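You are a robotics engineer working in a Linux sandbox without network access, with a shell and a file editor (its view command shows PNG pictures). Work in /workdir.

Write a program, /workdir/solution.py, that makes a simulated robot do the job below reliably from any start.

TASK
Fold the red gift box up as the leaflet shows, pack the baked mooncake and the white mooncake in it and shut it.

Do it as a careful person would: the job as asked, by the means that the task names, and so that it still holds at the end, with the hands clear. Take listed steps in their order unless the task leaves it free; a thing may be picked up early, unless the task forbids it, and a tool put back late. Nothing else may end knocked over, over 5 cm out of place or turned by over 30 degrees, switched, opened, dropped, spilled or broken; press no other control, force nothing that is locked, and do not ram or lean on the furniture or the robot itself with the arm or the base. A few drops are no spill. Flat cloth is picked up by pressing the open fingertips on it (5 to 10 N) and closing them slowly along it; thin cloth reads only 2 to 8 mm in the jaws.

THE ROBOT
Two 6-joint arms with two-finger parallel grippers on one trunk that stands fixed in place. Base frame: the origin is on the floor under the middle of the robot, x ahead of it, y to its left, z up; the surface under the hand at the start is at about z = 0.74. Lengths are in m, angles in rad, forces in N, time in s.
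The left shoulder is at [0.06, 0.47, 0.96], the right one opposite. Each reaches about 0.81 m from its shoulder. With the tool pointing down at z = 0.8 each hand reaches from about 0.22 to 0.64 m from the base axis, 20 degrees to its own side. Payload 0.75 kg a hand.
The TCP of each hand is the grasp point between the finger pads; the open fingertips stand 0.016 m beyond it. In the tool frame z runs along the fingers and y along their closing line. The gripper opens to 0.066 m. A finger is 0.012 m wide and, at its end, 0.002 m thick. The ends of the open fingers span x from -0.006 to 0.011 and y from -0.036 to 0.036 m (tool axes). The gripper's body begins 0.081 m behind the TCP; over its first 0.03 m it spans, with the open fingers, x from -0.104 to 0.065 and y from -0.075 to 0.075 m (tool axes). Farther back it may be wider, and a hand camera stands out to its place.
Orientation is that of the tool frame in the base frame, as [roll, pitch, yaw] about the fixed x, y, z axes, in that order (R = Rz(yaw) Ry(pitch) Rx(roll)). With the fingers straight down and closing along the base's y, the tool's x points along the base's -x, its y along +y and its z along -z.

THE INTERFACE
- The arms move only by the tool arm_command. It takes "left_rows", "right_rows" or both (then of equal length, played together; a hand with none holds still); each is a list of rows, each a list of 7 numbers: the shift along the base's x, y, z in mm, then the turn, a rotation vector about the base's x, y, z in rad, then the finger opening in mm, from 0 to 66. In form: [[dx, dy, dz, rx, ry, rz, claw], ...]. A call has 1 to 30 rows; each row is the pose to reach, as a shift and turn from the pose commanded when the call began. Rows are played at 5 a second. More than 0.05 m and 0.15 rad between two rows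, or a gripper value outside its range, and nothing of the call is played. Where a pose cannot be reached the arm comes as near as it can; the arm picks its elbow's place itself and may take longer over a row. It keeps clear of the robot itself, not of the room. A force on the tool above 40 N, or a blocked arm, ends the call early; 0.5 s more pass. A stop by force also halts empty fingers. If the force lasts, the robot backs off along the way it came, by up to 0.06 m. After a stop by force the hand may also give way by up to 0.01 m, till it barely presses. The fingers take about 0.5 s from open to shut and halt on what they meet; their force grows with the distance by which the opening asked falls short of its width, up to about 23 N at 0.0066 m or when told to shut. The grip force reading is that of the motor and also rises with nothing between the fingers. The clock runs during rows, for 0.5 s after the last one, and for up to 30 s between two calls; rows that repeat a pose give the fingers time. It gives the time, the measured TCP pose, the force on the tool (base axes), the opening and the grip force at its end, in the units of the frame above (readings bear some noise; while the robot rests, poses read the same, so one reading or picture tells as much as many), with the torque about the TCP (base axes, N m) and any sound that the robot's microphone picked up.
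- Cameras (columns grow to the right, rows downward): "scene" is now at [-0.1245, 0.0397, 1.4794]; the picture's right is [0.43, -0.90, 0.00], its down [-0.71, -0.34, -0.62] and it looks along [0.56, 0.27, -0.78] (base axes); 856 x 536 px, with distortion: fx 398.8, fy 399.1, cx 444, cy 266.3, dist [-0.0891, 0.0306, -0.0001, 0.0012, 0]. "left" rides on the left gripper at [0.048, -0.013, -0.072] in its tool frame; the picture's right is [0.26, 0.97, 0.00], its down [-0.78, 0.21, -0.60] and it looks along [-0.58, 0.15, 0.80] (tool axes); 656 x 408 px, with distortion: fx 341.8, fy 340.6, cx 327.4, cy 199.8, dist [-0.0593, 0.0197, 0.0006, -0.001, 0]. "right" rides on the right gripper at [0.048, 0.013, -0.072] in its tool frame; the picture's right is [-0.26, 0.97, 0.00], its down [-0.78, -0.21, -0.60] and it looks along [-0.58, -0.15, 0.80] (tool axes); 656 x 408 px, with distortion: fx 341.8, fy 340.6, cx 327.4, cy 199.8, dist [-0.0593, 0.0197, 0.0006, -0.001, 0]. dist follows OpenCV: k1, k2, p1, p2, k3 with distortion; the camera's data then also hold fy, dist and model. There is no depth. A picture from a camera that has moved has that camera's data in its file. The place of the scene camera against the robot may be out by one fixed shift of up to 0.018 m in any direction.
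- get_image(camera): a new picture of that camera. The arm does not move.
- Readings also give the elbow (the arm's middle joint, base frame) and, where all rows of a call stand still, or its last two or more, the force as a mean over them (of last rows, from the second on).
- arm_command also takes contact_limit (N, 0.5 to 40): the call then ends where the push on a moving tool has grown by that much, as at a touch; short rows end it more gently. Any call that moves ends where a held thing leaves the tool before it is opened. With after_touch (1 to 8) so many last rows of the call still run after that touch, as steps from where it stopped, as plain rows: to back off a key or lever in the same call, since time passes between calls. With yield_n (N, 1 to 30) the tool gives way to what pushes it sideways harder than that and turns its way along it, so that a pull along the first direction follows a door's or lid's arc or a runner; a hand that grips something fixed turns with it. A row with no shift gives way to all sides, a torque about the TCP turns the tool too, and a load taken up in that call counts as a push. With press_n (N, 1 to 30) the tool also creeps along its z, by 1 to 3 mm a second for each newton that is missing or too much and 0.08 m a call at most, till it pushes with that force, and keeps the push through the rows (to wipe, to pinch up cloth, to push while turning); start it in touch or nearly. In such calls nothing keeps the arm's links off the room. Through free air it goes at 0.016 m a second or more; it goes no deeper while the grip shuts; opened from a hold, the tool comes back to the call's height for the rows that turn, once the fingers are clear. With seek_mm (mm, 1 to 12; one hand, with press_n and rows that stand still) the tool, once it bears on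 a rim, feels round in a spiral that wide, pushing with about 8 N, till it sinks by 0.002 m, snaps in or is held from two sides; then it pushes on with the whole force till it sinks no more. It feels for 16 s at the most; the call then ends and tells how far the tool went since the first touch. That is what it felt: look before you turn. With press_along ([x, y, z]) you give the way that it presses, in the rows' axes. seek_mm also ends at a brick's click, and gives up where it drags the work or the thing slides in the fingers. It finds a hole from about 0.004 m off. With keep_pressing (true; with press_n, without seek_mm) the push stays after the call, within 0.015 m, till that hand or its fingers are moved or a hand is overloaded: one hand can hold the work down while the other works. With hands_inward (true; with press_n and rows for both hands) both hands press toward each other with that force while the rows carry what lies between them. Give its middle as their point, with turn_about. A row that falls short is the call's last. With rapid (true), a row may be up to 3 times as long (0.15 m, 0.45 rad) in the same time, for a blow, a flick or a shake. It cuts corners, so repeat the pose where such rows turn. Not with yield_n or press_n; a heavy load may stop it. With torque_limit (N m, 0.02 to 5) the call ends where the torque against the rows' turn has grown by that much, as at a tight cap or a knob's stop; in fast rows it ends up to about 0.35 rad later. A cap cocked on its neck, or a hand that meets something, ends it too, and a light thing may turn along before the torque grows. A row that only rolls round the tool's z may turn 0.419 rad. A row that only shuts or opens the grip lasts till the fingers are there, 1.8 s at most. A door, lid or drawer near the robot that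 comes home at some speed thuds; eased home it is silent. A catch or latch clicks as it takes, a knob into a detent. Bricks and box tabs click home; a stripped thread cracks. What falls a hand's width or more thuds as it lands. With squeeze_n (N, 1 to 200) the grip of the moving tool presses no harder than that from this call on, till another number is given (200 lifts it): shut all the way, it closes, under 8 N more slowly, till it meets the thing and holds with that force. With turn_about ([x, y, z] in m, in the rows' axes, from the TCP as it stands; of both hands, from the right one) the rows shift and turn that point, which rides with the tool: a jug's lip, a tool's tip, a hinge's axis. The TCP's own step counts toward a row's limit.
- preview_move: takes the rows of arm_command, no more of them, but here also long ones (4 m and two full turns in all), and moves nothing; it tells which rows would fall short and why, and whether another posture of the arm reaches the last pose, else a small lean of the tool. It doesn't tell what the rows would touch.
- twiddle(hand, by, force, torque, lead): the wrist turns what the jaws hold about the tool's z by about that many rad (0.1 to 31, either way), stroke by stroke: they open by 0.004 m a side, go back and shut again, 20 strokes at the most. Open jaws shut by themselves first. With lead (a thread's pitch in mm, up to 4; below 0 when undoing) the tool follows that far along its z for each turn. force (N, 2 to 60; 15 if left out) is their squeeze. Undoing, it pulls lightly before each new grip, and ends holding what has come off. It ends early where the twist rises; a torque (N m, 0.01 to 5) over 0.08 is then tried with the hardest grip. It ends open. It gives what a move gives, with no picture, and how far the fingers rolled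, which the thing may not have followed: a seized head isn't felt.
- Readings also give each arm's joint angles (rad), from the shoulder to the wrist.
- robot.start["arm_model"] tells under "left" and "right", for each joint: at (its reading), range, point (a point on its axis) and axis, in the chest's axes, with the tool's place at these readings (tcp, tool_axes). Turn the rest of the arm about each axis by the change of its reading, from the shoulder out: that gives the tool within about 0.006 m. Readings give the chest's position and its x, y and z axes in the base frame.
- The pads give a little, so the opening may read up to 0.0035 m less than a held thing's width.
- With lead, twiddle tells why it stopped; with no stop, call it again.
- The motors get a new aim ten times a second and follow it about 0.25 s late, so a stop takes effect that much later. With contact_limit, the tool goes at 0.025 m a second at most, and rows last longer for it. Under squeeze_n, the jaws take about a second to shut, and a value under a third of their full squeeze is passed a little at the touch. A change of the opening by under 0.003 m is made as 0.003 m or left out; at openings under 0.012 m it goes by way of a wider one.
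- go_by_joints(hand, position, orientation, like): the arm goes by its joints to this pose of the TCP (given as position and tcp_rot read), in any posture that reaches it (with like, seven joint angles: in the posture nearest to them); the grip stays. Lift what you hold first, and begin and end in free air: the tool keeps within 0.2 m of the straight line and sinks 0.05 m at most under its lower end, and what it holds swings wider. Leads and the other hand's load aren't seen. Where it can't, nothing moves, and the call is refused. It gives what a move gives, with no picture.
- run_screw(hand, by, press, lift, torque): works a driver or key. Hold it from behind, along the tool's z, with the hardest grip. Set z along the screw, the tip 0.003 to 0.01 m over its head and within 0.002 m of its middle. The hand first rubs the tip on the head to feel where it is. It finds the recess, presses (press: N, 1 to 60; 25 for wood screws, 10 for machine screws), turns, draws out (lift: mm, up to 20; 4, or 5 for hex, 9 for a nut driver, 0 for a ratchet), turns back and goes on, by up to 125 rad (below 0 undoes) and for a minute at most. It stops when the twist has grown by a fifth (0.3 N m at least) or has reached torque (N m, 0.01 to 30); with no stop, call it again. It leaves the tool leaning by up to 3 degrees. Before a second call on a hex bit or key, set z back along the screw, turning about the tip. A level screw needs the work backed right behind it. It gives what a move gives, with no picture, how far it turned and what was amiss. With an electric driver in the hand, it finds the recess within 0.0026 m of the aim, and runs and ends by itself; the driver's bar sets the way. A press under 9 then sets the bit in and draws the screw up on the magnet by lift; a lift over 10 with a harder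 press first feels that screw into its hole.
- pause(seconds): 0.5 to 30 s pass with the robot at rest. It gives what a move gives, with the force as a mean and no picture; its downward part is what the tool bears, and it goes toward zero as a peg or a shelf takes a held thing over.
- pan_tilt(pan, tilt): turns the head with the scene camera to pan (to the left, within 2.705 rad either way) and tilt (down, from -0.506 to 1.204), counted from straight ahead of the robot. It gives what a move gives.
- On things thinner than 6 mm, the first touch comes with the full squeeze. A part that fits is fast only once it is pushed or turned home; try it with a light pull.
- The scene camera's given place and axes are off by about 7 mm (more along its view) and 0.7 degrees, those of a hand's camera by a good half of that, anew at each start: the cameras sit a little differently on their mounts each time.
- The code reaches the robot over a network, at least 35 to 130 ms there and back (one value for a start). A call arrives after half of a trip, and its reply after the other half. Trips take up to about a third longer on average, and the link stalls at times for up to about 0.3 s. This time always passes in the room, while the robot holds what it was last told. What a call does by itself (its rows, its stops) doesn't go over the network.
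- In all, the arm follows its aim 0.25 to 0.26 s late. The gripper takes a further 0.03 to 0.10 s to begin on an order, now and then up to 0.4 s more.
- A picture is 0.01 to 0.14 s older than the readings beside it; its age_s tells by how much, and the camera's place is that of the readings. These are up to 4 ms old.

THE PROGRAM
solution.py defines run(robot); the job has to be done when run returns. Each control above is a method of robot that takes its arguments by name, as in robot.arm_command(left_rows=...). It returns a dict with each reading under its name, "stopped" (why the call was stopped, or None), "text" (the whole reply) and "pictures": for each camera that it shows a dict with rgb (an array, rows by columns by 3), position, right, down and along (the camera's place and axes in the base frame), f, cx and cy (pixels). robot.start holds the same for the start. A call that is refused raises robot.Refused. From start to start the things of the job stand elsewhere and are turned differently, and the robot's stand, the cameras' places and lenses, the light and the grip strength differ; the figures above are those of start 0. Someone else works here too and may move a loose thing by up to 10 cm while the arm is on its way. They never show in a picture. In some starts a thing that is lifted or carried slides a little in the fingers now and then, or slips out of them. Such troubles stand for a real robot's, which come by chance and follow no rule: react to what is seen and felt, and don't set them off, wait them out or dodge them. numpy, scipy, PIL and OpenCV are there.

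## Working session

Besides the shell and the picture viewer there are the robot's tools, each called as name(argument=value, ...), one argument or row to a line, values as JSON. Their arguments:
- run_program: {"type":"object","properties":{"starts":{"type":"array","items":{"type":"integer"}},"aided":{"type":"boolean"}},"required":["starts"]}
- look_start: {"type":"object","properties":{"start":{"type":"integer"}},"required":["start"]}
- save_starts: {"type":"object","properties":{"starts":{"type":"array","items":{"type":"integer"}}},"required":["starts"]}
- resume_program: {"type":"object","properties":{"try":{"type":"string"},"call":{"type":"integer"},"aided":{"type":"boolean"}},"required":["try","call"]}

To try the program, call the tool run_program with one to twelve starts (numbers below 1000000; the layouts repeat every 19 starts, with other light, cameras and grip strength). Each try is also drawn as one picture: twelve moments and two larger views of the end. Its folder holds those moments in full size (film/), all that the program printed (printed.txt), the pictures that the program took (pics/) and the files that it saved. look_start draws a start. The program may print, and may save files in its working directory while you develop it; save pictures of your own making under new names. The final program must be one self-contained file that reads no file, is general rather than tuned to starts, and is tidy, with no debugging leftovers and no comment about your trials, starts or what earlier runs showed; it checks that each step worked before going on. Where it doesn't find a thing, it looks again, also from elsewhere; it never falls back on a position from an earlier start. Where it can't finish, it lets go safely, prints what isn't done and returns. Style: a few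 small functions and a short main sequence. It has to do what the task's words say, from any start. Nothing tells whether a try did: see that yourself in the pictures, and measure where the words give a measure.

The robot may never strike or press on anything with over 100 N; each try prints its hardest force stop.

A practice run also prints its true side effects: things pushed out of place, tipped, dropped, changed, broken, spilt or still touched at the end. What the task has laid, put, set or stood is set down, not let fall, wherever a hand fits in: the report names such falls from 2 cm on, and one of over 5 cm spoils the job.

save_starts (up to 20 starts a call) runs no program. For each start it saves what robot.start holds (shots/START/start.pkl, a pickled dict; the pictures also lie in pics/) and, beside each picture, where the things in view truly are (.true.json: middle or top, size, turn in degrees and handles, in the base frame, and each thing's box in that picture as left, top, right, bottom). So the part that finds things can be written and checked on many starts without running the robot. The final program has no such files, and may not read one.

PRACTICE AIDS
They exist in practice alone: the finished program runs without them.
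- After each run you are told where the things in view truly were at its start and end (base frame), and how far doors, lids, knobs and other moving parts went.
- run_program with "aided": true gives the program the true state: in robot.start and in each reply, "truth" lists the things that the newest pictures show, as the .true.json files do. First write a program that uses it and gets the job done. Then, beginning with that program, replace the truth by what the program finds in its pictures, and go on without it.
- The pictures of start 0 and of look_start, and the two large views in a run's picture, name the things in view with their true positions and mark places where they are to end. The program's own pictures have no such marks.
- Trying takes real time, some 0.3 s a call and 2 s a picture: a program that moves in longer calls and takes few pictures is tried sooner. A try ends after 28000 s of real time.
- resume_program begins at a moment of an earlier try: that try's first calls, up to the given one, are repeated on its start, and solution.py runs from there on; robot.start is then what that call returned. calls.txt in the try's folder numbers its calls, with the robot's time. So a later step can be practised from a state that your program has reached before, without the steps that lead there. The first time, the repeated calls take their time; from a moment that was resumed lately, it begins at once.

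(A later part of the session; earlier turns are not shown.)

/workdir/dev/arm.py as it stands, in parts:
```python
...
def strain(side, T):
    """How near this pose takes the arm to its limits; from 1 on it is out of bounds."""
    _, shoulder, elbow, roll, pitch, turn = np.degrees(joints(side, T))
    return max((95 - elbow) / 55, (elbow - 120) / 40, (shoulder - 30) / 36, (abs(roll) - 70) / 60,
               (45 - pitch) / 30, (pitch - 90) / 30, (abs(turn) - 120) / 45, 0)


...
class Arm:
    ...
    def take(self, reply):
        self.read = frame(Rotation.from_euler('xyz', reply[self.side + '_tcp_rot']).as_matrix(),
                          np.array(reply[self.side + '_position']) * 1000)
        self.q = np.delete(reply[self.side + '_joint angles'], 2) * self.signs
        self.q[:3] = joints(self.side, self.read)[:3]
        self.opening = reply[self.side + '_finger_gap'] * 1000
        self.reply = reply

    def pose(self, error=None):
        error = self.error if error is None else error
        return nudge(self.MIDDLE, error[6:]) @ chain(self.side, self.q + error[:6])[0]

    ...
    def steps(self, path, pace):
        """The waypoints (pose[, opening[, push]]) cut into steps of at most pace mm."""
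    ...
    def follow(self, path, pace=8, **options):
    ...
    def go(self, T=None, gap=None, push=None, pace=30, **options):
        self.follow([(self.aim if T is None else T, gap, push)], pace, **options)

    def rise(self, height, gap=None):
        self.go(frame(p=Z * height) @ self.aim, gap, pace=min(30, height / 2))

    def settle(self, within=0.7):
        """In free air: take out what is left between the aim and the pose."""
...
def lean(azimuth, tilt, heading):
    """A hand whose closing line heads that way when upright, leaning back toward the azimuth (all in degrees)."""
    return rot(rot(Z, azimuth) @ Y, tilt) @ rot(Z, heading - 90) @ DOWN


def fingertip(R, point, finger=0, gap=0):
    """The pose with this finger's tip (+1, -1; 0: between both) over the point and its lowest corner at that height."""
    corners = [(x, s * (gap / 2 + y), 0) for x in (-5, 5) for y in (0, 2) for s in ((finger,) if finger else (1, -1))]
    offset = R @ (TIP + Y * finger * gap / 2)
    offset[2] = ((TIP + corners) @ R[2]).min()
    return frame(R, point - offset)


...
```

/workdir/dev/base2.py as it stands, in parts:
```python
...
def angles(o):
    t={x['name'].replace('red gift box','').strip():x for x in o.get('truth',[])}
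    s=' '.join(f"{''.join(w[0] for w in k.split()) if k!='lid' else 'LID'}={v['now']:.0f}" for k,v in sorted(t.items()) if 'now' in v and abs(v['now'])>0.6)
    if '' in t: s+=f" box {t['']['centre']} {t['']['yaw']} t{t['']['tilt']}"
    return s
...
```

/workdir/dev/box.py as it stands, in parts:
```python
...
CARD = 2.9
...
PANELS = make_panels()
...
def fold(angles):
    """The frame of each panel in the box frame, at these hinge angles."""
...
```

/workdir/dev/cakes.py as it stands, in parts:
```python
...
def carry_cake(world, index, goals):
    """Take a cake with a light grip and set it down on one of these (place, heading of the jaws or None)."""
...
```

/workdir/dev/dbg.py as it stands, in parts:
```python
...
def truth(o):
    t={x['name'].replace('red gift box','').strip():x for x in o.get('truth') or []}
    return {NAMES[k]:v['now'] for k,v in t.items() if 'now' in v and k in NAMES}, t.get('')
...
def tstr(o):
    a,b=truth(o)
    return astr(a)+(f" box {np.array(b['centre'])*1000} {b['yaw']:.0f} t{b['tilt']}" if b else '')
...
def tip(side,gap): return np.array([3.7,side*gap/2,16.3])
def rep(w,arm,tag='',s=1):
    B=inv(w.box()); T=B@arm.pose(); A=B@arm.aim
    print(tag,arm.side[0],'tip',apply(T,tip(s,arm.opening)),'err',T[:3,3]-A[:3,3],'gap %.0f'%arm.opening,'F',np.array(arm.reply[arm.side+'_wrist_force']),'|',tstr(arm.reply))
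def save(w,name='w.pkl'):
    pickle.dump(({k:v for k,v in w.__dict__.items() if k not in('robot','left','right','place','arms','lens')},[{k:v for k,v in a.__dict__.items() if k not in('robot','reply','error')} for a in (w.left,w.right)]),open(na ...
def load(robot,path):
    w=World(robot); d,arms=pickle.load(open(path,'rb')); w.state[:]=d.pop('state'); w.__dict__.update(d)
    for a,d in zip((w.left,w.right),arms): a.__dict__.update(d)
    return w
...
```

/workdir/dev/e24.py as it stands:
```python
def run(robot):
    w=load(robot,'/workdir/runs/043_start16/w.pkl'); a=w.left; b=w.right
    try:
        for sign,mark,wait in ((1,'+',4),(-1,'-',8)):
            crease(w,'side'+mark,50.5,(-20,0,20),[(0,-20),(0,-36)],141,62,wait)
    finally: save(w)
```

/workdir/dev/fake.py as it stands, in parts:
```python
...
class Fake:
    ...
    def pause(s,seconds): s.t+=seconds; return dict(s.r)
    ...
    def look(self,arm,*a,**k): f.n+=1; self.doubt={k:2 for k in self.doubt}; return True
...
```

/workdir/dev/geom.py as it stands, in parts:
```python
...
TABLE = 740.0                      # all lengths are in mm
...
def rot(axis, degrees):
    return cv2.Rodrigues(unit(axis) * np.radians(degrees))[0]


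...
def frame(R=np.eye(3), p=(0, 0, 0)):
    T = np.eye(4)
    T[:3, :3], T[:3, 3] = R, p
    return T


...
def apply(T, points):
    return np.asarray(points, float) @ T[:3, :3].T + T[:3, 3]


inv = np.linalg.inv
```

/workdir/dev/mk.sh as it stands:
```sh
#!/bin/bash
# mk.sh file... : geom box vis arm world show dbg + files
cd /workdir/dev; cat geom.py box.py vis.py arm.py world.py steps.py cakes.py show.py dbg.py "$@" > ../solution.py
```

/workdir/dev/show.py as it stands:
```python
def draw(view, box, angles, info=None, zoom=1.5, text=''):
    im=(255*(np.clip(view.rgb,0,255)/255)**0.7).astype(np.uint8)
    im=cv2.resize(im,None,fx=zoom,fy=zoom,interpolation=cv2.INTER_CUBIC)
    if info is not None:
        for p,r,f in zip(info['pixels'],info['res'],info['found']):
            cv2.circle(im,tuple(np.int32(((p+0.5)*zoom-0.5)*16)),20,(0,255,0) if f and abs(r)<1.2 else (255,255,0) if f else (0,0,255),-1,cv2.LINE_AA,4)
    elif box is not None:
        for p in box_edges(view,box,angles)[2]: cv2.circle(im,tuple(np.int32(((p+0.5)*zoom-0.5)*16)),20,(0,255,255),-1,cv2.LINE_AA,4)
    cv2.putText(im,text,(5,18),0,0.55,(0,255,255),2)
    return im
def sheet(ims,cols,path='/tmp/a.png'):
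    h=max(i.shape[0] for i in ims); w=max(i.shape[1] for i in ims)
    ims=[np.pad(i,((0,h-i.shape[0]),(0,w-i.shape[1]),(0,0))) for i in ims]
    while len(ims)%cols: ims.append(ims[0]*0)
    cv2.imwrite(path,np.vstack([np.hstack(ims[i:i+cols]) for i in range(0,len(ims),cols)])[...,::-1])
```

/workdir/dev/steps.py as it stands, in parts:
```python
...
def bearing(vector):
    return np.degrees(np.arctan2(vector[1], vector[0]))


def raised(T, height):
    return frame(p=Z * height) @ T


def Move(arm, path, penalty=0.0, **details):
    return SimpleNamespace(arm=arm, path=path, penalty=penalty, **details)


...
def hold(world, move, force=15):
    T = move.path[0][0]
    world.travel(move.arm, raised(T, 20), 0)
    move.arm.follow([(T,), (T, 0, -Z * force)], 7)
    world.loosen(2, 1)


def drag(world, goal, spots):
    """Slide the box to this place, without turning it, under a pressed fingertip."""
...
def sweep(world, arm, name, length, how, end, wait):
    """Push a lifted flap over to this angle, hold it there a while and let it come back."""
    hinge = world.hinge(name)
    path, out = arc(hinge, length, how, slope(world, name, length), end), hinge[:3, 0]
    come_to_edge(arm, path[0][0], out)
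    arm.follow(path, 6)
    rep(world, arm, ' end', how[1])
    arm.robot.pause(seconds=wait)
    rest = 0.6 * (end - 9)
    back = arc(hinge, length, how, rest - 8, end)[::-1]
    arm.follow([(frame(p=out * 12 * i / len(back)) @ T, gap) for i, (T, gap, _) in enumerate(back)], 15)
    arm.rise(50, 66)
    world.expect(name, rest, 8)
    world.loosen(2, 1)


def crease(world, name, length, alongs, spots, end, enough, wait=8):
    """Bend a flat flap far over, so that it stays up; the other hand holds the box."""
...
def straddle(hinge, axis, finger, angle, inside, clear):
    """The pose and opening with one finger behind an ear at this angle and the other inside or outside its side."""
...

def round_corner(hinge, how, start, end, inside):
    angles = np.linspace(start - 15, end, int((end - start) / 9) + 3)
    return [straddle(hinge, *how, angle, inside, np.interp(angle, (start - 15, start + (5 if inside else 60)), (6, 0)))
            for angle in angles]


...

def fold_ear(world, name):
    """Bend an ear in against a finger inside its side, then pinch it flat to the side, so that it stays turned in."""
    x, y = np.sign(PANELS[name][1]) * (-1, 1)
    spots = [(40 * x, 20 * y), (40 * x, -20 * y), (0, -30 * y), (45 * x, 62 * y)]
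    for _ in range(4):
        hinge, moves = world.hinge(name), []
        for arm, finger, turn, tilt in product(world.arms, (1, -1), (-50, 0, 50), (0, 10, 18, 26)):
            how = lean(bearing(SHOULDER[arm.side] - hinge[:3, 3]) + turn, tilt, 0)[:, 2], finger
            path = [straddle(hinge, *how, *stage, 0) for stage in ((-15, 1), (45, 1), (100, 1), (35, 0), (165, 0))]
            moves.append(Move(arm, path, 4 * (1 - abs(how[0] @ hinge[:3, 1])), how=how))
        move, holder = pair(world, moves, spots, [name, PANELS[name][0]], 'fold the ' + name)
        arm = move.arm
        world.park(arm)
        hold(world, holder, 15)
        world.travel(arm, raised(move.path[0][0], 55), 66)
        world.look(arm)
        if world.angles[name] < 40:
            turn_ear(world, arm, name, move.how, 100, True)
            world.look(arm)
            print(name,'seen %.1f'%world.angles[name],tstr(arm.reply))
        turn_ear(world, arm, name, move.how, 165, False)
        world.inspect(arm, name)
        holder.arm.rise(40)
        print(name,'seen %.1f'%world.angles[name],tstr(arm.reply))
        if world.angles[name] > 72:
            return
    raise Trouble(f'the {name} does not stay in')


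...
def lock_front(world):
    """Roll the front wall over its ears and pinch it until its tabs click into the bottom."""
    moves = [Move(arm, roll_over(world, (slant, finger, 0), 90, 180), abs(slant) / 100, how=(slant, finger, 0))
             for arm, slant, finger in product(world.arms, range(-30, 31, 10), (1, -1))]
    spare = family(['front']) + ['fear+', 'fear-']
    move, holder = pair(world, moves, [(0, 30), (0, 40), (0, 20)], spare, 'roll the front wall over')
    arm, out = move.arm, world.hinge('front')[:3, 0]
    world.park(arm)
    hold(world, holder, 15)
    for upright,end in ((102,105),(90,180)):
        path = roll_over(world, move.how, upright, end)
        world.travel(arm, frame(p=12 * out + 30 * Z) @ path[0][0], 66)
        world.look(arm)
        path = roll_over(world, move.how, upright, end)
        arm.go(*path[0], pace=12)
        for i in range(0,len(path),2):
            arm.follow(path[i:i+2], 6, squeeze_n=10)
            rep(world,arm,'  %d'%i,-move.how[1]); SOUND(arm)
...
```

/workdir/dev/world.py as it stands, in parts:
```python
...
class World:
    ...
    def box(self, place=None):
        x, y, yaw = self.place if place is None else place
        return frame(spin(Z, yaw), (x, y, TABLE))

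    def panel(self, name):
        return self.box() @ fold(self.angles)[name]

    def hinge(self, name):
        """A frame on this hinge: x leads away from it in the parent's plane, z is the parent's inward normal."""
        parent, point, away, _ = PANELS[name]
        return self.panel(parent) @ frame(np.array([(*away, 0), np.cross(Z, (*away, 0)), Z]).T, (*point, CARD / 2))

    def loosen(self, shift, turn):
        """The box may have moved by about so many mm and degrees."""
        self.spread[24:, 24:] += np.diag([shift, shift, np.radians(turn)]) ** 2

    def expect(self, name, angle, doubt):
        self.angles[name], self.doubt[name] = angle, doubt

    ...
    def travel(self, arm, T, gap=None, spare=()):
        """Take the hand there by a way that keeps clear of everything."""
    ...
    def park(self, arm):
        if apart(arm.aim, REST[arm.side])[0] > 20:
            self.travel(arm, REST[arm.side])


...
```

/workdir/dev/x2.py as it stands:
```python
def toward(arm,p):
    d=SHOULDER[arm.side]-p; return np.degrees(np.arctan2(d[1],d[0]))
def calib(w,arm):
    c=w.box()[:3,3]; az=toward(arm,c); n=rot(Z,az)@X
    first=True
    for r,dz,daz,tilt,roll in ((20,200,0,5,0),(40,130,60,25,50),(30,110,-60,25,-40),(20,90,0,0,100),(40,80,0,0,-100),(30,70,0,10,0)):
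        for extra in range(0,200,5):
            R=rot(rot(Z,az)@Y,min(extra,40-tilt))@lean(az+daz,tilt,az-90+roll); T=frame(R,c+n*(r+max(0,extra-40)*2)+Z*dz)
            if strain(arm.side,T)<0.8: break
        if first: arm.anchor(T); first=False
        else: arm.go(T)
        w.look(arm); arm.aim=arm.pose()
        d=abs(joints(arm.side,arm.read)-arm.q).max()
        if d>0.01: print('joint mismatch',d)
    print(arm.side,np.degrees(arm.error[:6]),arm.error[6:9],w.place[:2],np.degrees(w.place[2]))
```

resume_program(
  try="049_start16",
  call=586,
  aided=true,
)

```text
start 16: the program ran to its end; ended at 916 s after 52 calls; force stops 0; side effects: none; picture: runs/050_start16/film.png
truly, at the start (base frame, m): red gift box middle [0.441, 0.205, 0.741], turned -12.0 degrees; baked mooncake middle [0.414, -0.09, 0.755], turned -27.0 degrees; red gift box inside top [0.441, 0.207, 0.743], turned -12.0 degrees; white mooncake middle [0.461, -0.22, 0.755], turned -89.0 degrees; red gift box left front ear middle [0.32, 0.152, 0.741], turned to -0.0 degrees (shut 90.0, open 0.0); red gift box left side middle [0.336, 0.228, 0.741], turned to -0.0 degrees (shut 90.0, open 0.0); red gift box front wall middle [0.425, 0.13, 0.741], turned to -0.0 degrees (shut 90.0, open 0.0); red gift box wall top middle [0.419, 0.102, 0.741], turned to -0.0 degrees (shut 90.0, open 0.0); red gift box inner wall middle [0.413, 0.074, 0.741], turned to -0.0 degrees (shut 90.0, open 0.0); red gift box left back ear middle [0.353, 0.303, 0.741], turned to 0.0 degrees (shut 90.0, open 0.0); red gift box back wall middle [0.457, 0.281, 0.741], turned to -0.0 degrees (shut 90.0, open 0.0); red gift box left lid wing middle [0.381, 0.373, 0.741], turned to 0.0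 degrees (shut 90.0, open 0.0); red gift box right front ear middle [0.529, 0.107, 0.741], turned to -0.0 degrees (shut 90.0, open 0.0); red gift box right side middle [0.546, 0.183, 0.741], turned to -0.0 degrees (shut 90.0, open 0.0); red gift box lid middle [0.473, 0.351, 0.741], turned to -0.0 degrees (shut 90.0, open 0.0); red gift box right back ear middle [0.562, 0.258, 0.741], turned to 0.0 degrees (shut 90.0, open 0.0)
truly, at the end (base frame, m): red gift box middle [0.417, 0.059, 0.741], turned 1.0 degrees; baked mooncake middle [0.537, -0.165, 0.755], turned -27.0 degrees; red gift box inside top [0.416, 0.06, 0.743], turned 1.0 degrees; white mooncake middle [0.461, -0.22, 0.755], turned -89.0 degrees; red gift box left back ear middle [0.358, 0.104, 0.771], turned to 93.0 degrees (shut 90.0, open 0.0); red gift box right back ear middle [0.474, 0.107, 0.772], turned to 92.1 degrees (shut 90.0, open 0.0); red gift box back wall middle [0.415, 0.136, 0.742], turned to 0.1 degrees (shut 90.0, open 0.0); red gift box left front ear middle [0.36, 0.013, 0.771], turned to 95.7 degrees (shut 90.0, open 0.0); red gift box left side middle [0.331, 0.057, 0.767], turned to 80.5 degrees (shut 90.0, open 0.0); red gift box inner wall middle [0.418, -0.006, 0.815], turned to 2.2 degrees (shut 90.0, open 0.0); red gift box right side middle [0.503, 0.06, 0.767], turned to 79.1 degrees (shut 90.0, open 0.0); red gift box lid middle [0.414, 0.208, 0.742], turned to -0.2 degrees (shut 90.0, open 0.0); red gift box wall top middle [0.418, -0.017, 0.789], turned to 50.0 degrees (shut 90.0, open 0.0); red gift box right front ear middle [0.475, 0.014, 0.772], turned to 95.4 degrees (shut 90.0, open 0.0); red gift box front wall middle [0.418, -0.006, 0.764], turned to 60.2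 degrees (shut 90.0, open 0.0); red gift box left lid wing middle [0.32, 0.209, 0.742], turned to 0.1 degrees (shut 90.0, open 0.0)
truly, parts that move: red gift box left front ear turns from 90 (shut) to 0 (open) degrees: -0 at the start, -0 to 163 on the way, 95.7 at the end; red gift box left side turns from 90 (shut) to 0 (open) degrees: -0 at the start, -0 to 89 on the way, 80.5 at the end; red gift box front wall turns from 90 (shut) to 0 (open) degrees: -0 at the start, -0 to 106.4 on the way, 60.2 at the end; red gift box wall top turns from 90 (shut) to 0 (open) degrees: -0 at the start, -0.5 to 97.4 on the way, 50 at the end; red gift box inner wall turns from 90 (shut) to 0 (open) degrees: -0 at the start, -0.6 to 14.5 on the way, 2.2 at the end; red gift box left back ear turns from 90 (shut) to 0 (open) degrees: 0 at the start, 0 to 93.9 on the way, 93 at the end; red gift box back wall turns from 90 (shut) to 0 (open) degrees: -0 at the start, -0 to 0.5 on the way, 0.1 at the end; red gift box left lid wing turns from 90 (shut) to 0 (open) degrees: 0 at the start, 0 to 0.1 on the way, 0.1 at the end
9 -3.7 60.6] err [ 0.9  5.1 16.8] gap 48 F [ -9.1 -12.6  15.8] | bear+=92 bear-=93 fear+=132 fear-=131 front=96 inner=11 side+=79 side-=80 top=65 box [417.  56. 741.] 1 t0
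  12 r tip [ 2.2 -2.6 59.8] err [ 2.1  9.2 28. ] gap 43 F [-11.  -16.   21.7] | bear+=92 bear-=93 fear+=133 fear-=131 front=96 inner=14 side+=80 side-=80 top=63 box [417.  57. 741.] 1 t0
  14 r tip [ 1.5 -3.4 59.7] err [ 1.2 17.9 37.7] gap 32 F [-6.3 -6.1 20.3] | bear+=92 bear-=93 fear+=134 fear-=132 front=96 inner=11 side+=80 side-=80 top=67 box [418.  57. 741.] 1 t0
  16 r tip [  2.1 -10.   57.4] err [ 1.5 22.7 41. ] gap 22 F [ 4.7 11.2 16.8] | bear+=92 bear-=93 fear+=134 fear-=134 front=93 inner=6 side+=84 side-=84 top=78 box [418.  57. 741.] 1 t0
  18 r tip [  2.3 -19.7  56.4] err [ 1.6 21.7 41.3] gap 11 F [ 1.8  9.1 17.6] | bear+=92 bear-=93 fear+=136 fear-=134 front=93 inner=5 side+=84 side-=85 top=79 box [418.  57. 741.] 1 t0
  sq 8 r tip [  3.1 -29.2  55.5] err [ 2.3 17.9 40.8] gap 0 F [-1.2  2.9 18.5] | bear+=92 bear-=93 fear+=135 fear-=135 front=93 inner=5 side+=85 side-=85 top=79 box [418.  57. 741.] 1 t0
  sq 12 r tip [  3.1 -29.6  55.4] err [ 2.3 17.6 40.7] gap 0 F [-1.   2.6 17.9] | bear+=92 bear-=93 fear+=135 fear-=135 front=93 inner=5 side+=85 side-=85 top=80 box [418.  57. 741.] 1 t0
  sq 16 r tip [  3.1 -29.6  55.4] err [ 2.3 17.6 40.7] gap 0 F [-1.   2.6 18.2] | bear+=92 bear-=93 fear+=136 fear-=135 front=93 inner=5 side+=85 side-=85 top=80 box [418.  57. 741.] 1 t0
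  sq 23 r tip [  3.4 -29.4  55.3] err [ 2.6 17.7 40.7] gap 0 F [-0.7  2.2 18.1] | bear+=92 bear-=93 fear+=136 fear-=135 front=93 inner=5 side+=85 side-=85 top=80 box [418.  57. 741.] 1 t0
  free r tip [  2.5 -16.6  70.4] err [ 2.4 -1.3 -4.1] gap 66 F [-0.3 -0.1 -3. ] | bear+=92 bear-=93 fear+=96 fear-=96 front=48 inner=2 side+=79 side-=80 top=50 box [418.  57. 741.] 1 t0
look 5 r n 73 share 0.41 step [1.  1.4 0.1] [-0.1 -0.   0.1] bear+=93 bear-=91 fear+=90 fear-=90 front=90 inner=90 side+=81 side-=90 top=90
look 6 r n 137 share 0.28 step [ 0.9 -0.2  0. ] [-0.   0.1  0.1] bear+=93 bear-=92 fear+=90 fear-=90 front=90 inner=89 side+=84 side-=86 top=90
look 7 r n 390 share 0.57 step [-1.6 -3.5 -0.9] [-0.   0.2 -0. ] bear+=91 bear-=92 fear+=90 fear-=95 front=89 inner=90 side+=82 side-=81 top=90
look 8 r n 269 share 0.63 step [0.9 2.1 2.1] [ 0.1  0.4 -0.2] bear+=92 bear-=92 fear+=90 fear-=90 front=90 inner=90 side+=81 side-=80 top=90
bear+=92 bear-=92 fear+=90 fear-=90 front=90 inner=90 side+=81 side-=80 top=90
```

```bash
cd /workdir; cat runs/050_start16/printed.txt | sed 's/bear[+-]=[0-9]* //g' | cut -c1-200 | head -34
```

```text
  plan roll the front wall over | r cost 0.82 tilt 31 az -108 cam 176 | l cost 0.53 tilt 40 az 84 cam -96
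  0 r tip [  -0.3 -125.5   68.3] err [-0.3 -0.9 -1.9] gap 46 F [-0.6 -0.6 -3.9] | fear+=92 fear-=94 front=46 side+=71 side-=71 box [415.  57. 741.] 1 t0
  2 r tip [  -0.2 -101.4   88.1] err [-0.1 -0.3  0.1] gap 46 F [-4.9 -5.2  1.6] | fear+=92 fear-=94 front=62 side+=71 side-=71 top=2 box [415.  57. 741.] 1 t0
  4 r tip [  0.4 -73.1  98.7] err [0.4 0.5 1.3] gap 46 F [-5.9 -7.2  2.1] | fear+=92 fear-=94 front=77 inner=3 side+=71 side-=71 top=3 box [416.  57. 741.] 1 t0
  6 r tip [  0.7 -46.7  99.6] err [ 0.8 -0.8  1.3] gap 45 F [-4.8 -7.3  0.9] | fear+=93 fear-=94 front=91 inner=4 side+=71 side-=71 top=5 box [416.  57. 741.] 1 t0
  8 r tip [  1.3 -26.   95.2] err [ 1.3 -0.4  2.2] gap 45 F [-6.4 -9.1  1.7] | fear+=114 fear-=115 front=97 inner=10 side+=70 side-=70 top=12 box [416.  57. 741.] 1 t0
  10 r tip [  0.9 -11.5  87.7] err [0.9 1.9 3.7] gap 51 F [-4.7 -7.7  4.9] | fear+=140 fear-=140 front=104 inner=13 side+=68 side-=68 top=16 box [416.  57. 741.] 1 t0
  12 r tip [ 1.5 -2.2 76.5] err [1.6 2.5 4.6] gap 59 F [-4.2 -7.3  4.2] | fear+=142 fear-=142 front=105 inner=14 side+=67 side-=67 top=31 box [416.  57. 741.] 1 t0
  14 r tip [ 1.7  3.8 65.1] err [1.6 3.2 6.8] gap 62 F [-5.4 -7.3  6.9] | fear+=143 fear-=143 front=105 inner=14 side+=67 side-=67 top=46 box [416.  57. 741.] 1 t0
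  16 r tip [ 1.2  6.3 51.2] err [1.  4.2 7.5] gap 60 F [-4.7 -7.2  5.8] | fear+=157 fear-=157 front=106 inner=13 side+=67 side-=67 top=63 box [416.  57. 741.] 1 t0
  18 r tip [ 1.   2.6 40.3] err [0.8 3.2 4.6] gap 53 F [-2.7 -4.9  4. ] | fear+=163 fear-=163 front=104 inner=12 side+=66 side-=66 top=82 box [416.  57. 741.] 1 t0
  free r tip [  -0.1 -108.6  117.3] err [-0.2  0.  -1.2] gap 66 F [ 6.   5.  -1.8] | fear+=96 fear-=96 front=60 side+=63 side-=64 top=45 box [416.  56. 741.] 1 t0
look 2 r n 207 share 0.65 step [ 0.2 -0.3 -0.3] [ 0.  -0.   0.1] fear+=97 fear-=96 front=53 inner=2 side+=62 side-=68 top=62
fear+=95 fear-=96 front=61 inner=2 side+=63 side-=67 top=43
  0 r tip [ -0.2 -68.3  90.6] err [-0.1  0.4  1. ] gap 45 F [-5.3 -5.1  0.3] | fear+=96 fear-=96 front=60 side+=63 side-=64 top=45 box [416.  56. 741.] 1 t0
  2 r tip [  0.7 -44.3  90.6] err [ 0.7 -0.1  1. ] gap 45 F [-6.  -6.7  1. ] | fear+=96 fear-=96 front=74 side+=63 side-=64 top=47 box [416.  56. 741.] 1 t0
  4 r tip [  0.8 -24.1  83.9] err [ 0.8 -0.6 -0. ] gap 45 F [-5.2 -7.2  1.8] | fear+=102 fear-=101 front=86 inner=2 side+=64 side-=65 top=51 box [416.  56. 741.] 1 t0
  6 r tip [  0.5 -14.   72.6] err [0.5 1.1 0.9] gap 48 F [-5.5 -6.9  3.4] | fear+=114 fear-=114 front=89 inner=4 side+=69 side-=71 top=62 box [416.  56. 741.] 1 t0
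  8 r tip [ 1.  -5.5 64.4] err [0.9 4.1 6.1] gap 52 F [-3.7 -5.8  5.4] | fear+=128 fear-=126 front=94 inner=6 side+=76 side-=77 top=67 box [416.  56. 741.] 1 t0
  10 r tip [ 0.9 -3.7 60.6] err [ 0.9  5.1 16.8] gap 48 F [ -9.1 -12.6  15.8] | fear+=132 fear-=131 front=96 inner=11 side+=79 side-=80 top=65 box [417.  56. 741.] 1 t0
  12 r tip [ 2.2 -2.6 59.8] err [ 2.1  9.2 28. ] gap 43 F [-11.  -16.   21.7] | fear+=133 fear-=131 front=96 inner=14 side+=80 side-=80 top=63 box [417.  57. 741.] 1 t0
  14 r tip [ 1.5 -3.4 59.7] err [ 1.2 17.9 37.7] gap 32 F [-6.3 -6.1 20.3] | fear+=134 fear-=132 front=96 inner=11 side+=80 side-=80 top=67 box [418.  57. 741.] 1 t0
  16 r tip [  2.1 -10.   57.4] err [ 1.5 22.7 41. ] gap 22 F [ 4.7 11.2 16.8] | fear+=134 fear-=134 front=93 inner=6 side+=84 side-=84 top=78 box [418.  57. 741.] 1 t0
  18 r tip [  2.3 -19.7  56.4] err [ 1.6 21.7 41.3] gap 11 F [ 1.8  9.1 17.6] | fear+=136 fear-=134 front=93 inner=5 side+=84 side-=85 top=79 box [418.  57. 741.] 1 t0
  sq 8 r tip [  3.1 -29.2  55.5] err [ 2.3 17.9 40.8] gap 0 F [-1.2  2.9 18.5] | fear+=135 fear-=135 front=93 inner=5 side+=85 side-=85 top=79 box [418.  57. 741.] 1 t0
  sq 12 r tip [  3.1 -29.6  55.4] err [ 2.3 17.6 40.7] gap 0 F [-1.   2.6 17.9] | fear+=135 fear-=135 front=93 inner=5 side+=85 side-=85 top=80 box [418.  57. 741.] 1 t0
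  sq 16 r tip [  3.1 -29.6  55.4] err [ 2.3 17.6 40.7] gap 0 F [-1.   2.6 18.2] | fear+=136 fear-=135 front=93 inner=5 side+=85 side-=85 top=80 box [418.  57. 741.] 1 t0
  sq 23 r tip [  3.4 -29.4  55.3] err [ 2.6 17.7 40.7] gap 0 F [-0.7  2.2 18.1] | fear+=136 fear-=135 front=93 inner=5 side+=85 side-=85 top=80 box [418.  57. 741.] 1 t0
  free r tip [  2.5 -16.6  70.4] err [ 2.4 -1.3 -4.1] gap 66 F [-0.3 -0.1 -3. ] | fear+=96 fear-=96 front=48 inner=2 side+=79 side-=80 top=50 box [418.  57. 741.] 1 t0
look 5 r n 73 share 0.41 step [1.  1.4 0.1] [-0.1 -0.   0.1] fear+=90 fear-=90 front=90 inner=90 side+=81 side-=90 top=90
look 6 r n 137 share 0.28 step [ 0.9 -0.2  0. ] [-0.   0.1  0.1] fear+=90 fear-=90 front=90 inner=89 side+=84 side-=86 top=90
look 7 r n 390 share 0.57 step [-1.6 -3.5 -0.9] [-0.   0.2 -0. ] fear+=90 fear-=95 front=89 inner=90 side+=82 side-=81 top=90
look 8 r n 269 share 0.63 step [0.9 2.1 2.1] [ 0.1  0.4 -0.2] fear+=90 fear-=90 front=90 inner=90 side+=81 side-=80 top=90
fear+=90 fear-=90 front=90 inner=90 side+=81 side-=80 top=90
```

```bash
cd /workdir; python3 - <<'E'
s=open('dev/world.py').read()
s=s.replace('''    def panel(self, name):
        return self.box() @ fold(self.angles)[name]

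    def hinge(self, name):''','''    def panel(self, name, changed=()):
        return self.box() @ fold({**self.angles, **dict(changed)})[name]

    def hinge(self, name, changed=()):''').replace("return self.panel(parent) @ frame(","return self.panel(parent, changed) @ frame(")
open('dev/world.py','w').write(s)
s=open('dev/steps.py').read()
old=s[s.index('def round_corner'):s.index('def fold_ear')]
new='''def round_corner(world, name, how, start, end, inside):
    """The way of two fingers that turn an ear; they first tip its side out a little, and at last set it upright."""
    side, path = PANELS[name][0], []
    now = world.angles[side]
    for angle in np.linspace(start - 15, end, int((end - start) / 9) + 3):
        tipped = np.interp(angle, (start - 15, start + 10), (now, min(now, 82))) if inside else np.interp(angle, (110, end), (now, 91))
        clear = np.interp(angle, (start - 15, start + (5 if inside else 60)), (6, 0))
        path.append(straddle(world.hinge(name, {side: tipped}), *how, angle, inside, clear))
    return path


def turn_ear(world, arm, name, how, end, inside):
    path = round_corner(world, name, how, world.angles[name], end, inside)
    (T, gap), rest, side = path[0], 0.56 * end, PANELS[name][0]
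    world.travel(arm, raised(T, 45), gap)
    arm.go(T, pace=12)
    arm.follow(path, 6, squeeze_n=10)
    rep(world,arm,'   in')
    world.robot.pause(seconds=2)
    world.expect(side, min(world.angles[side], 82) if inside else 90, 4)
    arm.follow(round_corner(world, name, how, rest - 5, end, inside)[::-1], 12, squeeze_n=200)
    arm.rise(45, 66)
    world.expect(name, rest, 6)
    world.loosen(2, 1)


'''
s=s.replace(old,new)
s=s.replace("rest = 0.6 * (end - 9)","rest = 0.56 * end")
s=s.replace("for upright,end in ((102,105),(90,180)):","for upright,end in ((90,180),):")
open('dev/steps.py','w').write(s)
open('dev/e29.py','w').write('''def run(robot):
    w=load(robot,'/workdir/runs/043_start16/w.pkl'); a=w.left; b=w.right; w.edge=305
    if not w.cakes: w.cakes=[np.array([414,-90,TABLE]),np.array([461,-220,TABLE])]
    try:
        for arm in w.arms: arm.rise(30); w.park(arm)
        carry_cake(w,0,[np.array([535,-175,TABLE])])
        drag(w,(405,50),[(0,0),(0,20),(0,70)])
        save(w,'w1.pkl'); robot.pause(seconds=0.51)
        for name in ('side+','side-'):
            crease(w,name,50.5,(-20,0,20),[(0,-20),(0,-36),(0,20),(0,36)],165,88,6)
        save(w,'w2.pkl'); robot.pause(seconds=0.52)
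        for name in ('fear+','fear-','bear+','bear-'):
            fold_ear(w,name)
    finally: save(w)
''')
E
cat dev/e24.py; dev/mk.sh x2.py e29.py; timeout 500 python3 dev/fake.py 2>&1 | tail -40 | cut -c1-150
```

```text
def run(robot):
    w=load(robot,'/workdir/runs/043_start16/w.pkl'); a=w.left; b=w.right
    try:
        for sign,mark,wait in ((1,'+',4),(-1,'-',8)):
            crease(w,'side'+mark,50.5,(-20,0,20),[(0,-20),(0,-36)],141,62,wait)
    finally: save(w)
  plan carry a cake | r cost 0.34 tilt 15 az -150 cam -150
grip 0.0 0.0
grip 0.0 0.0
  plan slide the box | l cost 0.30 tilt 30 az 85 cam -95
  plan fold the side+ | l cost 0.75 tilt 41 az 79 cam -85 | r cost 0.47 tilt 30 az -100 cam 80
   prise side+ 39 [ 2.9  2.2  1.4 -0.7] None
 end l tip [36.5  1.7  4. ] err [ -7.8   1.6 -11.9] gap 24 F [0.  1.  0.2] | 
side+ seen 92.4 
  plan fold the side- | l cost 0.31 tilt 13 az 127 cam 87 | r cost 0.85 tilt 40 az -75 cam 105
   prise side- 48 [ 4.3 -4.1] None
 end l tip [-41.8   1.8   7.7] err [ 3.   1.8 -6.3] gap 24 F [0.  1.  0.2] | 
side- seen 92.4 
  plan fold the fear+ | r cost 0.67 tilt 26 az -132 cam -145 | l cost 0.19 tilt 30 az 77 cam -103
   in r tip [ 77.7 -34.   31.8] err [-2.   1.9 -4. ] gap 37 F [ 0.1 -0.1 -0.1] | 
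fear+ seen 56.0 
   in r tip [ 90.1 -17.1  24.3] err [ 2.2 -1.9 -4.2] gap 20 F [ 0.1 -0.1 -0.1] | 
fear+ seen 92.4 
  plan fold the fear- | r cost 0.35 tilt 18 az -119 cam 144 | l cost 0.25 tilt 30 az 82 cam -98
   in r tip [-69.4 -31.3  26.3] err [-1.9  1.6 -3.7] gap 26 F [ 0.1 -0.1 -0.1] | 
fear- seen 56.0 
   in r tip [-84.7 -12.6  21.1] err [-2.1  1.4 -3.8] gap 15 F [ 0.1 -0.1 -0.1] | 
fear- seen 92.4 
  plan fold the bear+ | l cost 0.51 tilt 18 az 89 cam 145 | r cost 0.84 tilt 15 az -94 cam 86
   in l tip [44.  44.4 23.1] err [-0.7 -2.2 -4.3] gap 31 F [0.  1.  0.2] | 
bear+ seen 56.0 
   in l tip [68.1 12.1 21.3] err [-0.9 -2.1 -4.5] gap 13 F [0.  1.  0.2] | 
bear+ seen 92.4 
  plan fold the bear- | l cost 0.10 tilt 10 az 76 cam -148 | r cost 0.92 tilt 40 az -100 cam 80
   in l tip [-45.3  45.3  23.7] err [-0.5 -1.9 -3.8] gap 33 F [0.  1.  0.2] | 
bear- seen 56.0 
   in l tip [-72.   15.3  21.8] err [-2.9  1.2 -3.8] gap 13 F [0.  1.  0.2] | 
bear- seen 92.4 
sim 300.03 calls 144 cpu 7.972685098648071
```

resume_program(
  try="043_start16",
  call=258,
  aided=true,
)

```text
start 16: the program crashed; ended at 459 s after 180 calls; force stops 0; side effects: gift box is still touched; picture: runs/051_start16/film.png
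truly, at the start (base frame, m): red gift box middle [0.441, 0.205, 0.741], turned -12.0 degrees; baked mooncake middle [0.414, -0.09, 0.755], turned -27.0 degrees; red gift box inside top [0.441, 0.207, 0.743], turned -12.0 degrees; white mooncake middle [0.461, -0.22, 0.755], turned -89.0 degrees; red gift box left front ear middle [0.32, 0.152, 0.741], turned to -0.0 degrees (shut 90.0, open 0.0); red gift box left side middle [0.336, 0.228, 0.741], turned to -0.0 degrees (shut 90.0, open 0.0); red gift box front wall middle [0.425, 0.13, 0.741], turned to -0.0 degrees (shut 90.0, open 0.0); red gift box wall top middle [0.419, 0.102, 0.741], turned to -0.0 degrees (shut 90.0, open 0.0); red gift box inner wall middle [0.413, 0.074, 0.741], turned to -0.0 degrees (shut 90.0, open 0.0); red gift box left back ear middle [0.353, 0.303, 0.741], turned to 0.0 degrees (shut 90.0, open 0.0); red gift box back wall middle [0.457, 0.281, 0.741], turned to -0.0 degrees (shut 90.0, open 0.0); red gift box left lid wing middle [0.381, 0.373, 0.741], turned to 0.0 degrees (shut 90.0, open 0.0); red gift box right front ear middle [0.529, 0.107, 0.741], turned to -0.0 degrees (shut 90.0, open 0.0); red gift box right side middle [0.546, 0.183, 0.741], turned to -0.0 degrees (shut 90.0, open 0.0); red gift box lid middle [0.473, 0.351, 0.741], turned to -0.0 degrees (shut 90.0, open 0.0); red gift box right back ear middle [0.562, 0.258, 0.741], turned to 0.0 degrees (shut 90.0, open 0.0)
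truly, at the end (base frame, m): red gift box middle [0.403, 0.058, 0.741], turned 3.0 degrees; baked mooncake middle [0.537, -0.177, 0.755], turned -27.0 degrees; red gift box inside top [0.403, 0.06, 0.743], turned 3.0 degrees; white mooncake middle [0.461, -0.22, 0.755], turned -89.0 degrees; red gift box front wall middle [0.407, -0.019, 0.742], turned to 0.1 degrees (shut 90.0, open 0.0); red gift box wall top middle [0.409, -0.048, 0.742], turned to -0.0 degrees (shut 90.0, open 0.0); red gift box right side middle [0.51, 0.064, 0.741], turned to 0.0 degrees (shut 90.0, open 0.0); red gift box inner wall middle [0.41, -0.076, 0.742], turned to -0.0 degrees (shut 90.0, open 0.0); red gift box right back ear middle [0.506, 0.141, 0.742], turned to 0.3 degrees (shut 90.0, open 0.0); red gift box left side middle [0.296, 0.052, 0.742], turned to 0.2 degrees (shut 90.0, open 0.0); red gift box back wall middle [0.399, 0.136, 0.741], turned to 0.0 degrees (shut 90.0, open 0.0); red gift box left front ear middle [0.3, -0.025, 0.742], turned to 0.1 degrees (shut 90.0, open 0.0); red gift box right front ear middle [0.514, -0.013, 0.742], turned to 0.1 degrees (shut 90.0, open 0.0); red gift box left back ear middle [0.292, 0.129, 0.742], turned to 0.2 degrees (shut 90.0, open 0.0); red gift box right lid wing middle [0.489, 0.215, 0.742], turned to 0.1 degrees (shut 90.0, open 0.0); red gift box lid middle [0.395, 0.207, 0.741], turned to -0.0 degrees (shut 90.0, open 0.0)
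truly, parts that move: red gift box left front ear turns from 90 (shut) to 0 (open) degrees: -0 at the start, -0 to 0.2 on the way, 0.1 at the end; red gift box left side turns from 90 (shut) to 0 (open) degrees: -0 at the start, -0 to 0.2 on the way, 0.2 at the end; red gift box front wall turns from 90 (shut) to 0 (open) degrees: -0 at the start, -0 to 0.1 on the way, 0.1 at the end; red gift box wall top turns from 90 (shut) to 0 (open) degrees: -0 at the start, -0 to -0 on the way, -0 at the end; red gift box inner wall turns from 90 (shut) to 0 (open) degrees: -0 at the start, -0 to -0 on the way, -0 at the end; red gift box left back ear turns from 90 (shut) to 0 (open) degrees: 0 at the start, 0 to 0.3 on the way, 0.2 at the end; red gift box back wall turns from 90 (shut) to 0 (open) degrees: -0 at the start, -0 to -0 on the way, 0 at the end; red gift box left lid wing turns from 90 (shut) to 0 (open) degrees: 0 at the start, 0 to 0.1 on the way, 0.1 at the end
  plan carry a cake | r cost 0.34 tilt 15 az -150 cam -150
grip 51.5 3.6
grip 51.5 2.6
  plan slide the box | l cost 0.30 tilt 30 az 85 cam -95
  plan slide the box | l cost 0.18 tilt 15 az 86 cam -94
  plan fold the side+ | l cost 0.76 tilt 41 az 80 cam -84 | r cost 0.49 tilt 30 az -100 cam 80
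   prise side+ 12 [ 1.9  2.4  2.5  3.   2.6 11.5] 0.4
   prise side+ 14 [ 2.9  3.7  3.9  4.3  3.5 10.6] 0.0
   prise side+ 16 [ 1.7  2.3  1.8  2.6  2.6 11.5] 0.0
   prise side+ 18 [ 1.3  2.3  3.   2.6  2.1 11. ] 0.0
   prise side+ 11 [ 2.9  3.8  3.5  3.9 11.1] 0.2
   prise side+ 15 [ 4.7  4.4  4.8  4.6  4.3 12.1] 0.0
   prise side+ 14 [ 3.4  3.3  3.6  3.3  2.8 12.5] 0.0
   prise side+ 14 [ 2.3  2.7  3.2  2.6  3.3 11.7] 0.0
   prise side+ 20 [ 2.6  3.2  3.   2.7  3.1  5.8 11.6] 0.0
   prise side+ 14 [ 3.1  4.   4.5  4.4  4.3 12.5] 0.0
Traceback (most recent call last):
  File "solution.py", line 1161, in run
    crease(w,name,50.5,(-20,0,20),[(0,-20),(0,-36),(0,20),(0,36)],165,88,6)
    ~~~~~~^^^^^^^^^^^^^^^^^^^^^^^^^^^^^^^^^^^^^^^^^^^^^^^^^^^^^^^^^^^^^^^^^
  File "solution.py", line 900, in crease
    raise Trouble(f'the {name} does not stay up')
<run_path>.Trouble: the side+ does not stay up
```

```bash
cd /workdir; cat runs/051_start16/printed.txt | cut -c1-200 | head -34;  grep -n pause runs/051_start16/calls.txt | tail -20; tail -1 runs/051_start16/calls.txt
```

```text
  plan carry a cake | r cost 0.34 tilt 15 az -150 cam -150
grip 51.5 3.6
grip 51.5 2.6
  plan slide the box | l cost 0.30 tilt 30 az 85 cam -95
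  plan slide the box | l cost 0.18 tilt 15 az 86 cam -94
  plan fold the side+ | l cost 0.76 tilt 41 az 80 cam -84 | r cost 0.49 tilt 30 az -100 cam 80
   prise side+ 12 [ 1.9  2.4  2.5  3.   2.6 11.5] 0.4
   prise side+ 14 [ 2.9  3.7  3.9  4.3  3.5 10.6] 0.0
   prise side+ 16 [ 1.7  2.3  1.8  2.6  2.6 11.5] 0.0
   prise side+ 18 [ 1.3  2.3  3.   2.6  2.1 11. ] 0.0
   prise side+ 11 [ 2.9  3.8  3.5  3.9 11.1] 0.2
   prise side+ 15 [ 4.7  4.4  4.8  4.6  4.3 12.1] 0.0
   prise side+ 14 [ 3.4  3.3  3.6  3.3  2.8 12.5] 0.0
   prise side+ 14 [ 2.3  2.7  3.2  2.6  3.3 11.7] 0.0
   prise side+ 20 [ 2.6  3.2  3.   2.7  3.1  5.8 11.6] 0.0
   prise side+ 14 [ 3.1  4.   4.5  4.4  4.3 12.5] 0.0
Traceback (most recent call last):
  File "solution.py", line 1161, in run
    crease(w,name,50.5,(-20,0,20),[(0,-20),(0,-36),(0,20),(0,36)],165,88,6)
    ~~~~~~^^^^^^^^^^^^^^^^^^^^^^^^^^^^^^^^^^^^^^^^^^^^^^^^^^^^^^^^^^^^^^^^^
  File "solution.py", line 900, in crease
    raise Trouble(f'the {name} does not stay up')
<run_path>.Trouble: the side+ does not stay up
296:296 293.5 s pause
438 458.7 s get_image
```

```bash
cd /workdir; grep -h -E "plan|prise|seen" runs/04[4-6]_start16/printed.txt | cut -c1-170; echo; cat dev/e22.py; head -30 runs/042_start16/printed.txt | cut -c1-200
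```

```text
  plan fold the side- | l cost 0.17 tilt 8 az 179 cam 89 | r cost 0.90 tilt 30 az -73 cam 107
side- seen 13.5 side-=12 box [406. 129. 742.] -3 t0
side- seen 93.0 side-=82 box [407. 129. 742.] -3 t0
  plan fold the side+ | l cost 0.58 tilt 21 az 66 cam -90 | r cost 0.66 tilt 30 az -148 cam 32
side+ seen 3.6 side-=81 box [396. 128. 742.] 0 t0
side+ seen 4.1 side-=81 box [393. 129. 741.] 2 t0
side+ seen 4.1 side-=81 box [389. 130. 741.] 4 t0
side+ seen 7.1 side-=81 box [387. 131. 741.] 5 t0
side+ seen 5.6 side-=81 box [386. 131. 741.] 6 t0
side+ seen 5.4 side-=81 box [385. 131. 741.] 7 t0
side+ seen 5.4 side-=81 box [384. 131. 741.] 7 t0
  plan fold the side+ | l cost 0.60 tilt 31 az 75 cam -87 | r cost 0.68 tilt 40 az -146 cam 34
side+ seen 3.3  box [402. 131. 741.] -1 t0
side+ seen 1.9 side+=3 box [399. 133. 741.] 0 t0
side+ seen 13.1 side+=13 box [398. 134. 741.] 1 t0
side+ seen 78.5 side+=78 box [395. 135. 741.] 2 t0
  plan fold the side- | r cost 0.58 tilt 31 az -101 cam 97 | l cost 0.67 tilt 40 az 83 cam -97
side- seen 14.7 side+=78 side-=13 box [395. 128. 741.] 2 t0
side- seen 80.0 side+=78 side-=80 box [396. 128. 741.] 2 t0

def run(robot):
    w=load(robot,'/workdir/runs/032_start16/w.pkl'); a=w.left; b=w.right
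    w.edge=305; w.cakes=[np.array([414,-90,740.]),np.array([461,-220,740.])]
    a.go(REST['left'])
    calib(w,b); b.go(REST['right'])
    L=50.5
    hold(w,Move(b,[(fingertip(lean(-92,40,-2),apply(w.box(),(0,-36,CARD))),0)]),20)
    for name,al,sls in (('side-',-30,(0,20)),('side+',30,(-20,-30))):
     for sl in sls:
      first=True
      for t,N,press,ff in ((4,8,1.5,2),(4,8,1.5,0),(4,12,1.5,2),(10,8,1.5,2),(10,12,1.5,2),(4,8,0.3,2),(4,5,1.5,2)):
        H=w.hinge(name); out,side=H[:3,0],H[:3,1]
        s=min((1,-1),key=lambda s:strain('left',fingertip(rot(side,t)@rot(out,sl)@lean(0,0,bearing(s*out)),H[:3,3])))
        R=rot(side,t)@rot(out,sl)@lean(0,0,bearing(s*out))
        def P(th,dr=0,dz=0):
            o,u=rot(-Y,th)@X,rot(-Y,th)@Z
            return fingertip(R,apply(w.hinge(name),(L+dr)*o-CARD/2*u+al*Y+Z*dz),s,66)
        if first: w.travel(a,P(0,8,35),66); first=False; print(name,sl,s,'strain %.1f'%strain('left',P(0)),round(cKDTree(hull(b.aim,0)).query(hull(P(0),66))[0].min()))
        else: a.go(P(0,8,35))
        w.loosen(2,1); w.look(a)
        a.go(P(0,4,3),pace=15); a.settle()
        a.follow([(P(0,3),66,-Z*press),(P(0),66,-Z*press-out*2),(P(0),66,-Z*press-out*N)],3)
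        def st():
            T=inv(w.hinge(name))@a.pose(); p=apply(T,tip(s,66)); return ' (%.1f %.1f|%.1f)'%(p[0],p[2]+1.45,truth(a.reply)[0].get(name,-9))
        line=st()
        a.follow([(P(th),66,-out*N+Z*ff*min(th,6)/6) for th in (3,6,10,13)],4); line+=st()
        a.go(P(5,10,3),pace=10)
        print(t,N,press,ff,line)
  plan slide the box | l cost 0.14 tilt 15 az 90 cam -90
  plan slide the box | l cost 0.15 tilt 15 az 86 cam -94
  plan slide the box | l cost 0.15 tilt 15 az 86 cam -94
  plan fold the side- | l cost 0.48 tilt 11 az 110 cam 88 | r cost 0.68 tilt 30 az -98 cam 82
 bite l tip [-131.2    2.    -0.9] err [ 0.9  1.8 -2.1] gap 66 F [-7.6  4.2  3.3] |  box [409. 132. 742.] -2 t0
 end l tip [-115.     2.5   31.7] err [ 6.8  2.8 -0.3] gap 66 F [ 0.4 -0.7 -3.7] |  box [411. 132. 742.] -2 t0
side- seen 2.6  box [411. 132. 742.] -2 t0
 bite l tip [-131.5    1.1    0.9] err [ 0.3  0.8 -1.2] gap 66 F [-7.8  4.8  2.4] |  box [411. 132. 742.] -2 t0
 end l tip [-114.5    1.5   31.1] err [7.1 1.8 0.3] gap 66 F [-0.6  0.5 -4.4] |  box [412. 131. 742.] -2 t0
side- seen 2.7  box [412. 131. 742.] -2 t0
 bite l tip [-131.3    1.2    0.6] err [ 0.6  1.1 -1.5] gap 66 F [-7.3  4.6  1.8] |  box [412. 131. 742.] -3 t0
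 end l tip [-115.6    1.    30.7] err [6.  1.3 0.1] gap 66 F [-1.1 -0.4 -4.3] |  box [413. 131. 742.] -3 t0
side- seen 2.7  box [413. 131. 742.] -3 t0
 bite l tip [-131.1    2.6   -0.8] err [ 0.7  2.3 -2.9] gap 66 F [-9.2  6.3  3.6] |  box [413. 131. 742.] -3 t0
 end l tip [-114.6    2.9   30.3] err [ 7.   3.2 -0.4] gap 66 F [-0.6  0.4 -3.4] |  box [416. 130. 742.] -3 t0
side- seen 2.5  box [416. 130. 742.] -3 t0
 bite l tip [-130.4    1.7    0.1] err [ 1.5  1.6 -2. ] gap 66 F [-7.6  4.9  1.7] |  box [417. 130. 742.] -4 t0
 end l tip [-114.3    1.1   31.1] err [7.3 1.4 0.5] gap 66 F [-0.6  0.4 -4.1] |  box [418. 129. 742.] -4 t0
side- seen 2.4  box [418. 129. 742.] -4 t0
 bite l tip [-131.6    0.8    0.4] err [ 0.3  0.5 -1.7] gap 66 F [-9.4  5.3  2.3] |  box [418. 129. 742.] -4 t0
 end l tip [-114.9    1.1   30.9] err [6.7 1.2 0.1] gap 66 F [-1.1  1.1 -3.8] |  box [419. 129. 742.] -5 t0
side- seen 2.5  box [419. 129. 742.] -5 t0
 bite l tip [-132.     0.8    1.6] err [-0.1  0.4 -0.6] gap 66 F [-8.2  4.7  1.2] |  box [419. 129. 742.] -5 t0
 end l tip [-114.     1.3   32.1] err [7.6 1.6 1.3] gap 66 F [-0.5  0.3 -2.7] |  box [420. 129. 742.] -5 t0
side- seen 2.8  box [420. 129. 742.] -5 t0
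Traceback (most recent call last):
```

```bash
cd /workdir; cat > dev/e30.py <<'E'
def run(robot):
    w=load(robot,'/workdir/runs/051_start16/w1.pkl'); a=w.left; b=w.right
    L=50.5; w.park(a)
    hm=Move(b,[(fingertip(lean(-95,33,-5),apply(w.box(),(0,-20,CARD))),0)])
    hold(w,hm,18)
    for name,al,sl in (('side+',20,-40),('side-',-20,10)):
      first=True
      for t,N,perp,counter,pace in ((8,10,2,0,2.5),(8,10,4,0,8),(8,18,2,5,2.5),(8,18,4,5,8),(20,18,4,5,8),(2,18,4,5,8),(8,25,4,8,8)):
        H=w.hinge(name); out,side=H[:3,0],H[:3,1]
        s=min((1,-1),key=lambda s:strain('left',fingertip(rot(side,t)@rot(out,sl)@lean(0,0,bearing(s*out)),H[:3,3])))
        R=rot(side,t)@rot(out,sl)@lean(0,0,bearing(s*out))
        def P(th,dr=0,dz=0):
            o,u=rot(-Y,th)@X,rot(-Y,th)@Z
            return fingertip(R,apply(w.hinge(name),(L+dr)*o-CARD/2*u+al*Y+Z*(dz-1)),s,66)
        if first: w.travel(a,P(0,12,40),66); first=False; print(name,sl,s,'strain %.1f'%strain('left',P(0)),'lean',R[:,2]*10)
        else: a.go(P(0,12,40))
        w.loosen(2,1); w.look(a)
        a.go(P(0,5,3),pace=15); a.settle()
        b.go(hm.path[0][0],0,-18*Z+counter*out)
        a.follow([(P(0,4),66,-Z*3),(P(0),66,-Z*3-out*2),(P(0),66,-Z*3-out*N*0.8)],4)
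        def st():
            T=inv(w.hinge(name))@a.pose(); p=apply(T,tip(s,66)); return ' (%.1f %.1f|%.1f)'%(p[0],p[2]+1.45,truth(a.reply)[0].get(name,-9))
        line=st()+' F%s'%(np.array(a.reply['left_wrist_force'])@H[:3,:3])
        a.follow([(P(th),66,H[:3,:3]@rot(-Y,th)@(-N,0,perp*min(th,10)/10)) for th in (4,14)],pace); line+=st()
        for i in range(4):
            a.take(robot.pause(seconds=1+i)); line+=' %.1f'%truth(a.reply)[0].get(name,-9)
        line+=st()
        a.go(P(8,12,3),pace=10)
        print(t,N,perp,counter,pace,line,tstr(a.reply)[-30:])
      a.rise(60)
E
dev/mk.sh x2.py e30.py; timeout 500 python3 dev/fake.py 2>&1 | tail -40 | cut -c1-150 | grep -v '^[0-9]'
```

```text
side+ -40 -1 strain 0.8 lean [-1.1 -6.4 -7.6]
side- 10 -1 strain 0.5 lean [ 1.4 -1.8 -9.8]
sim 308.4000000000002 calls 132 cpu 1.360217809677124
```

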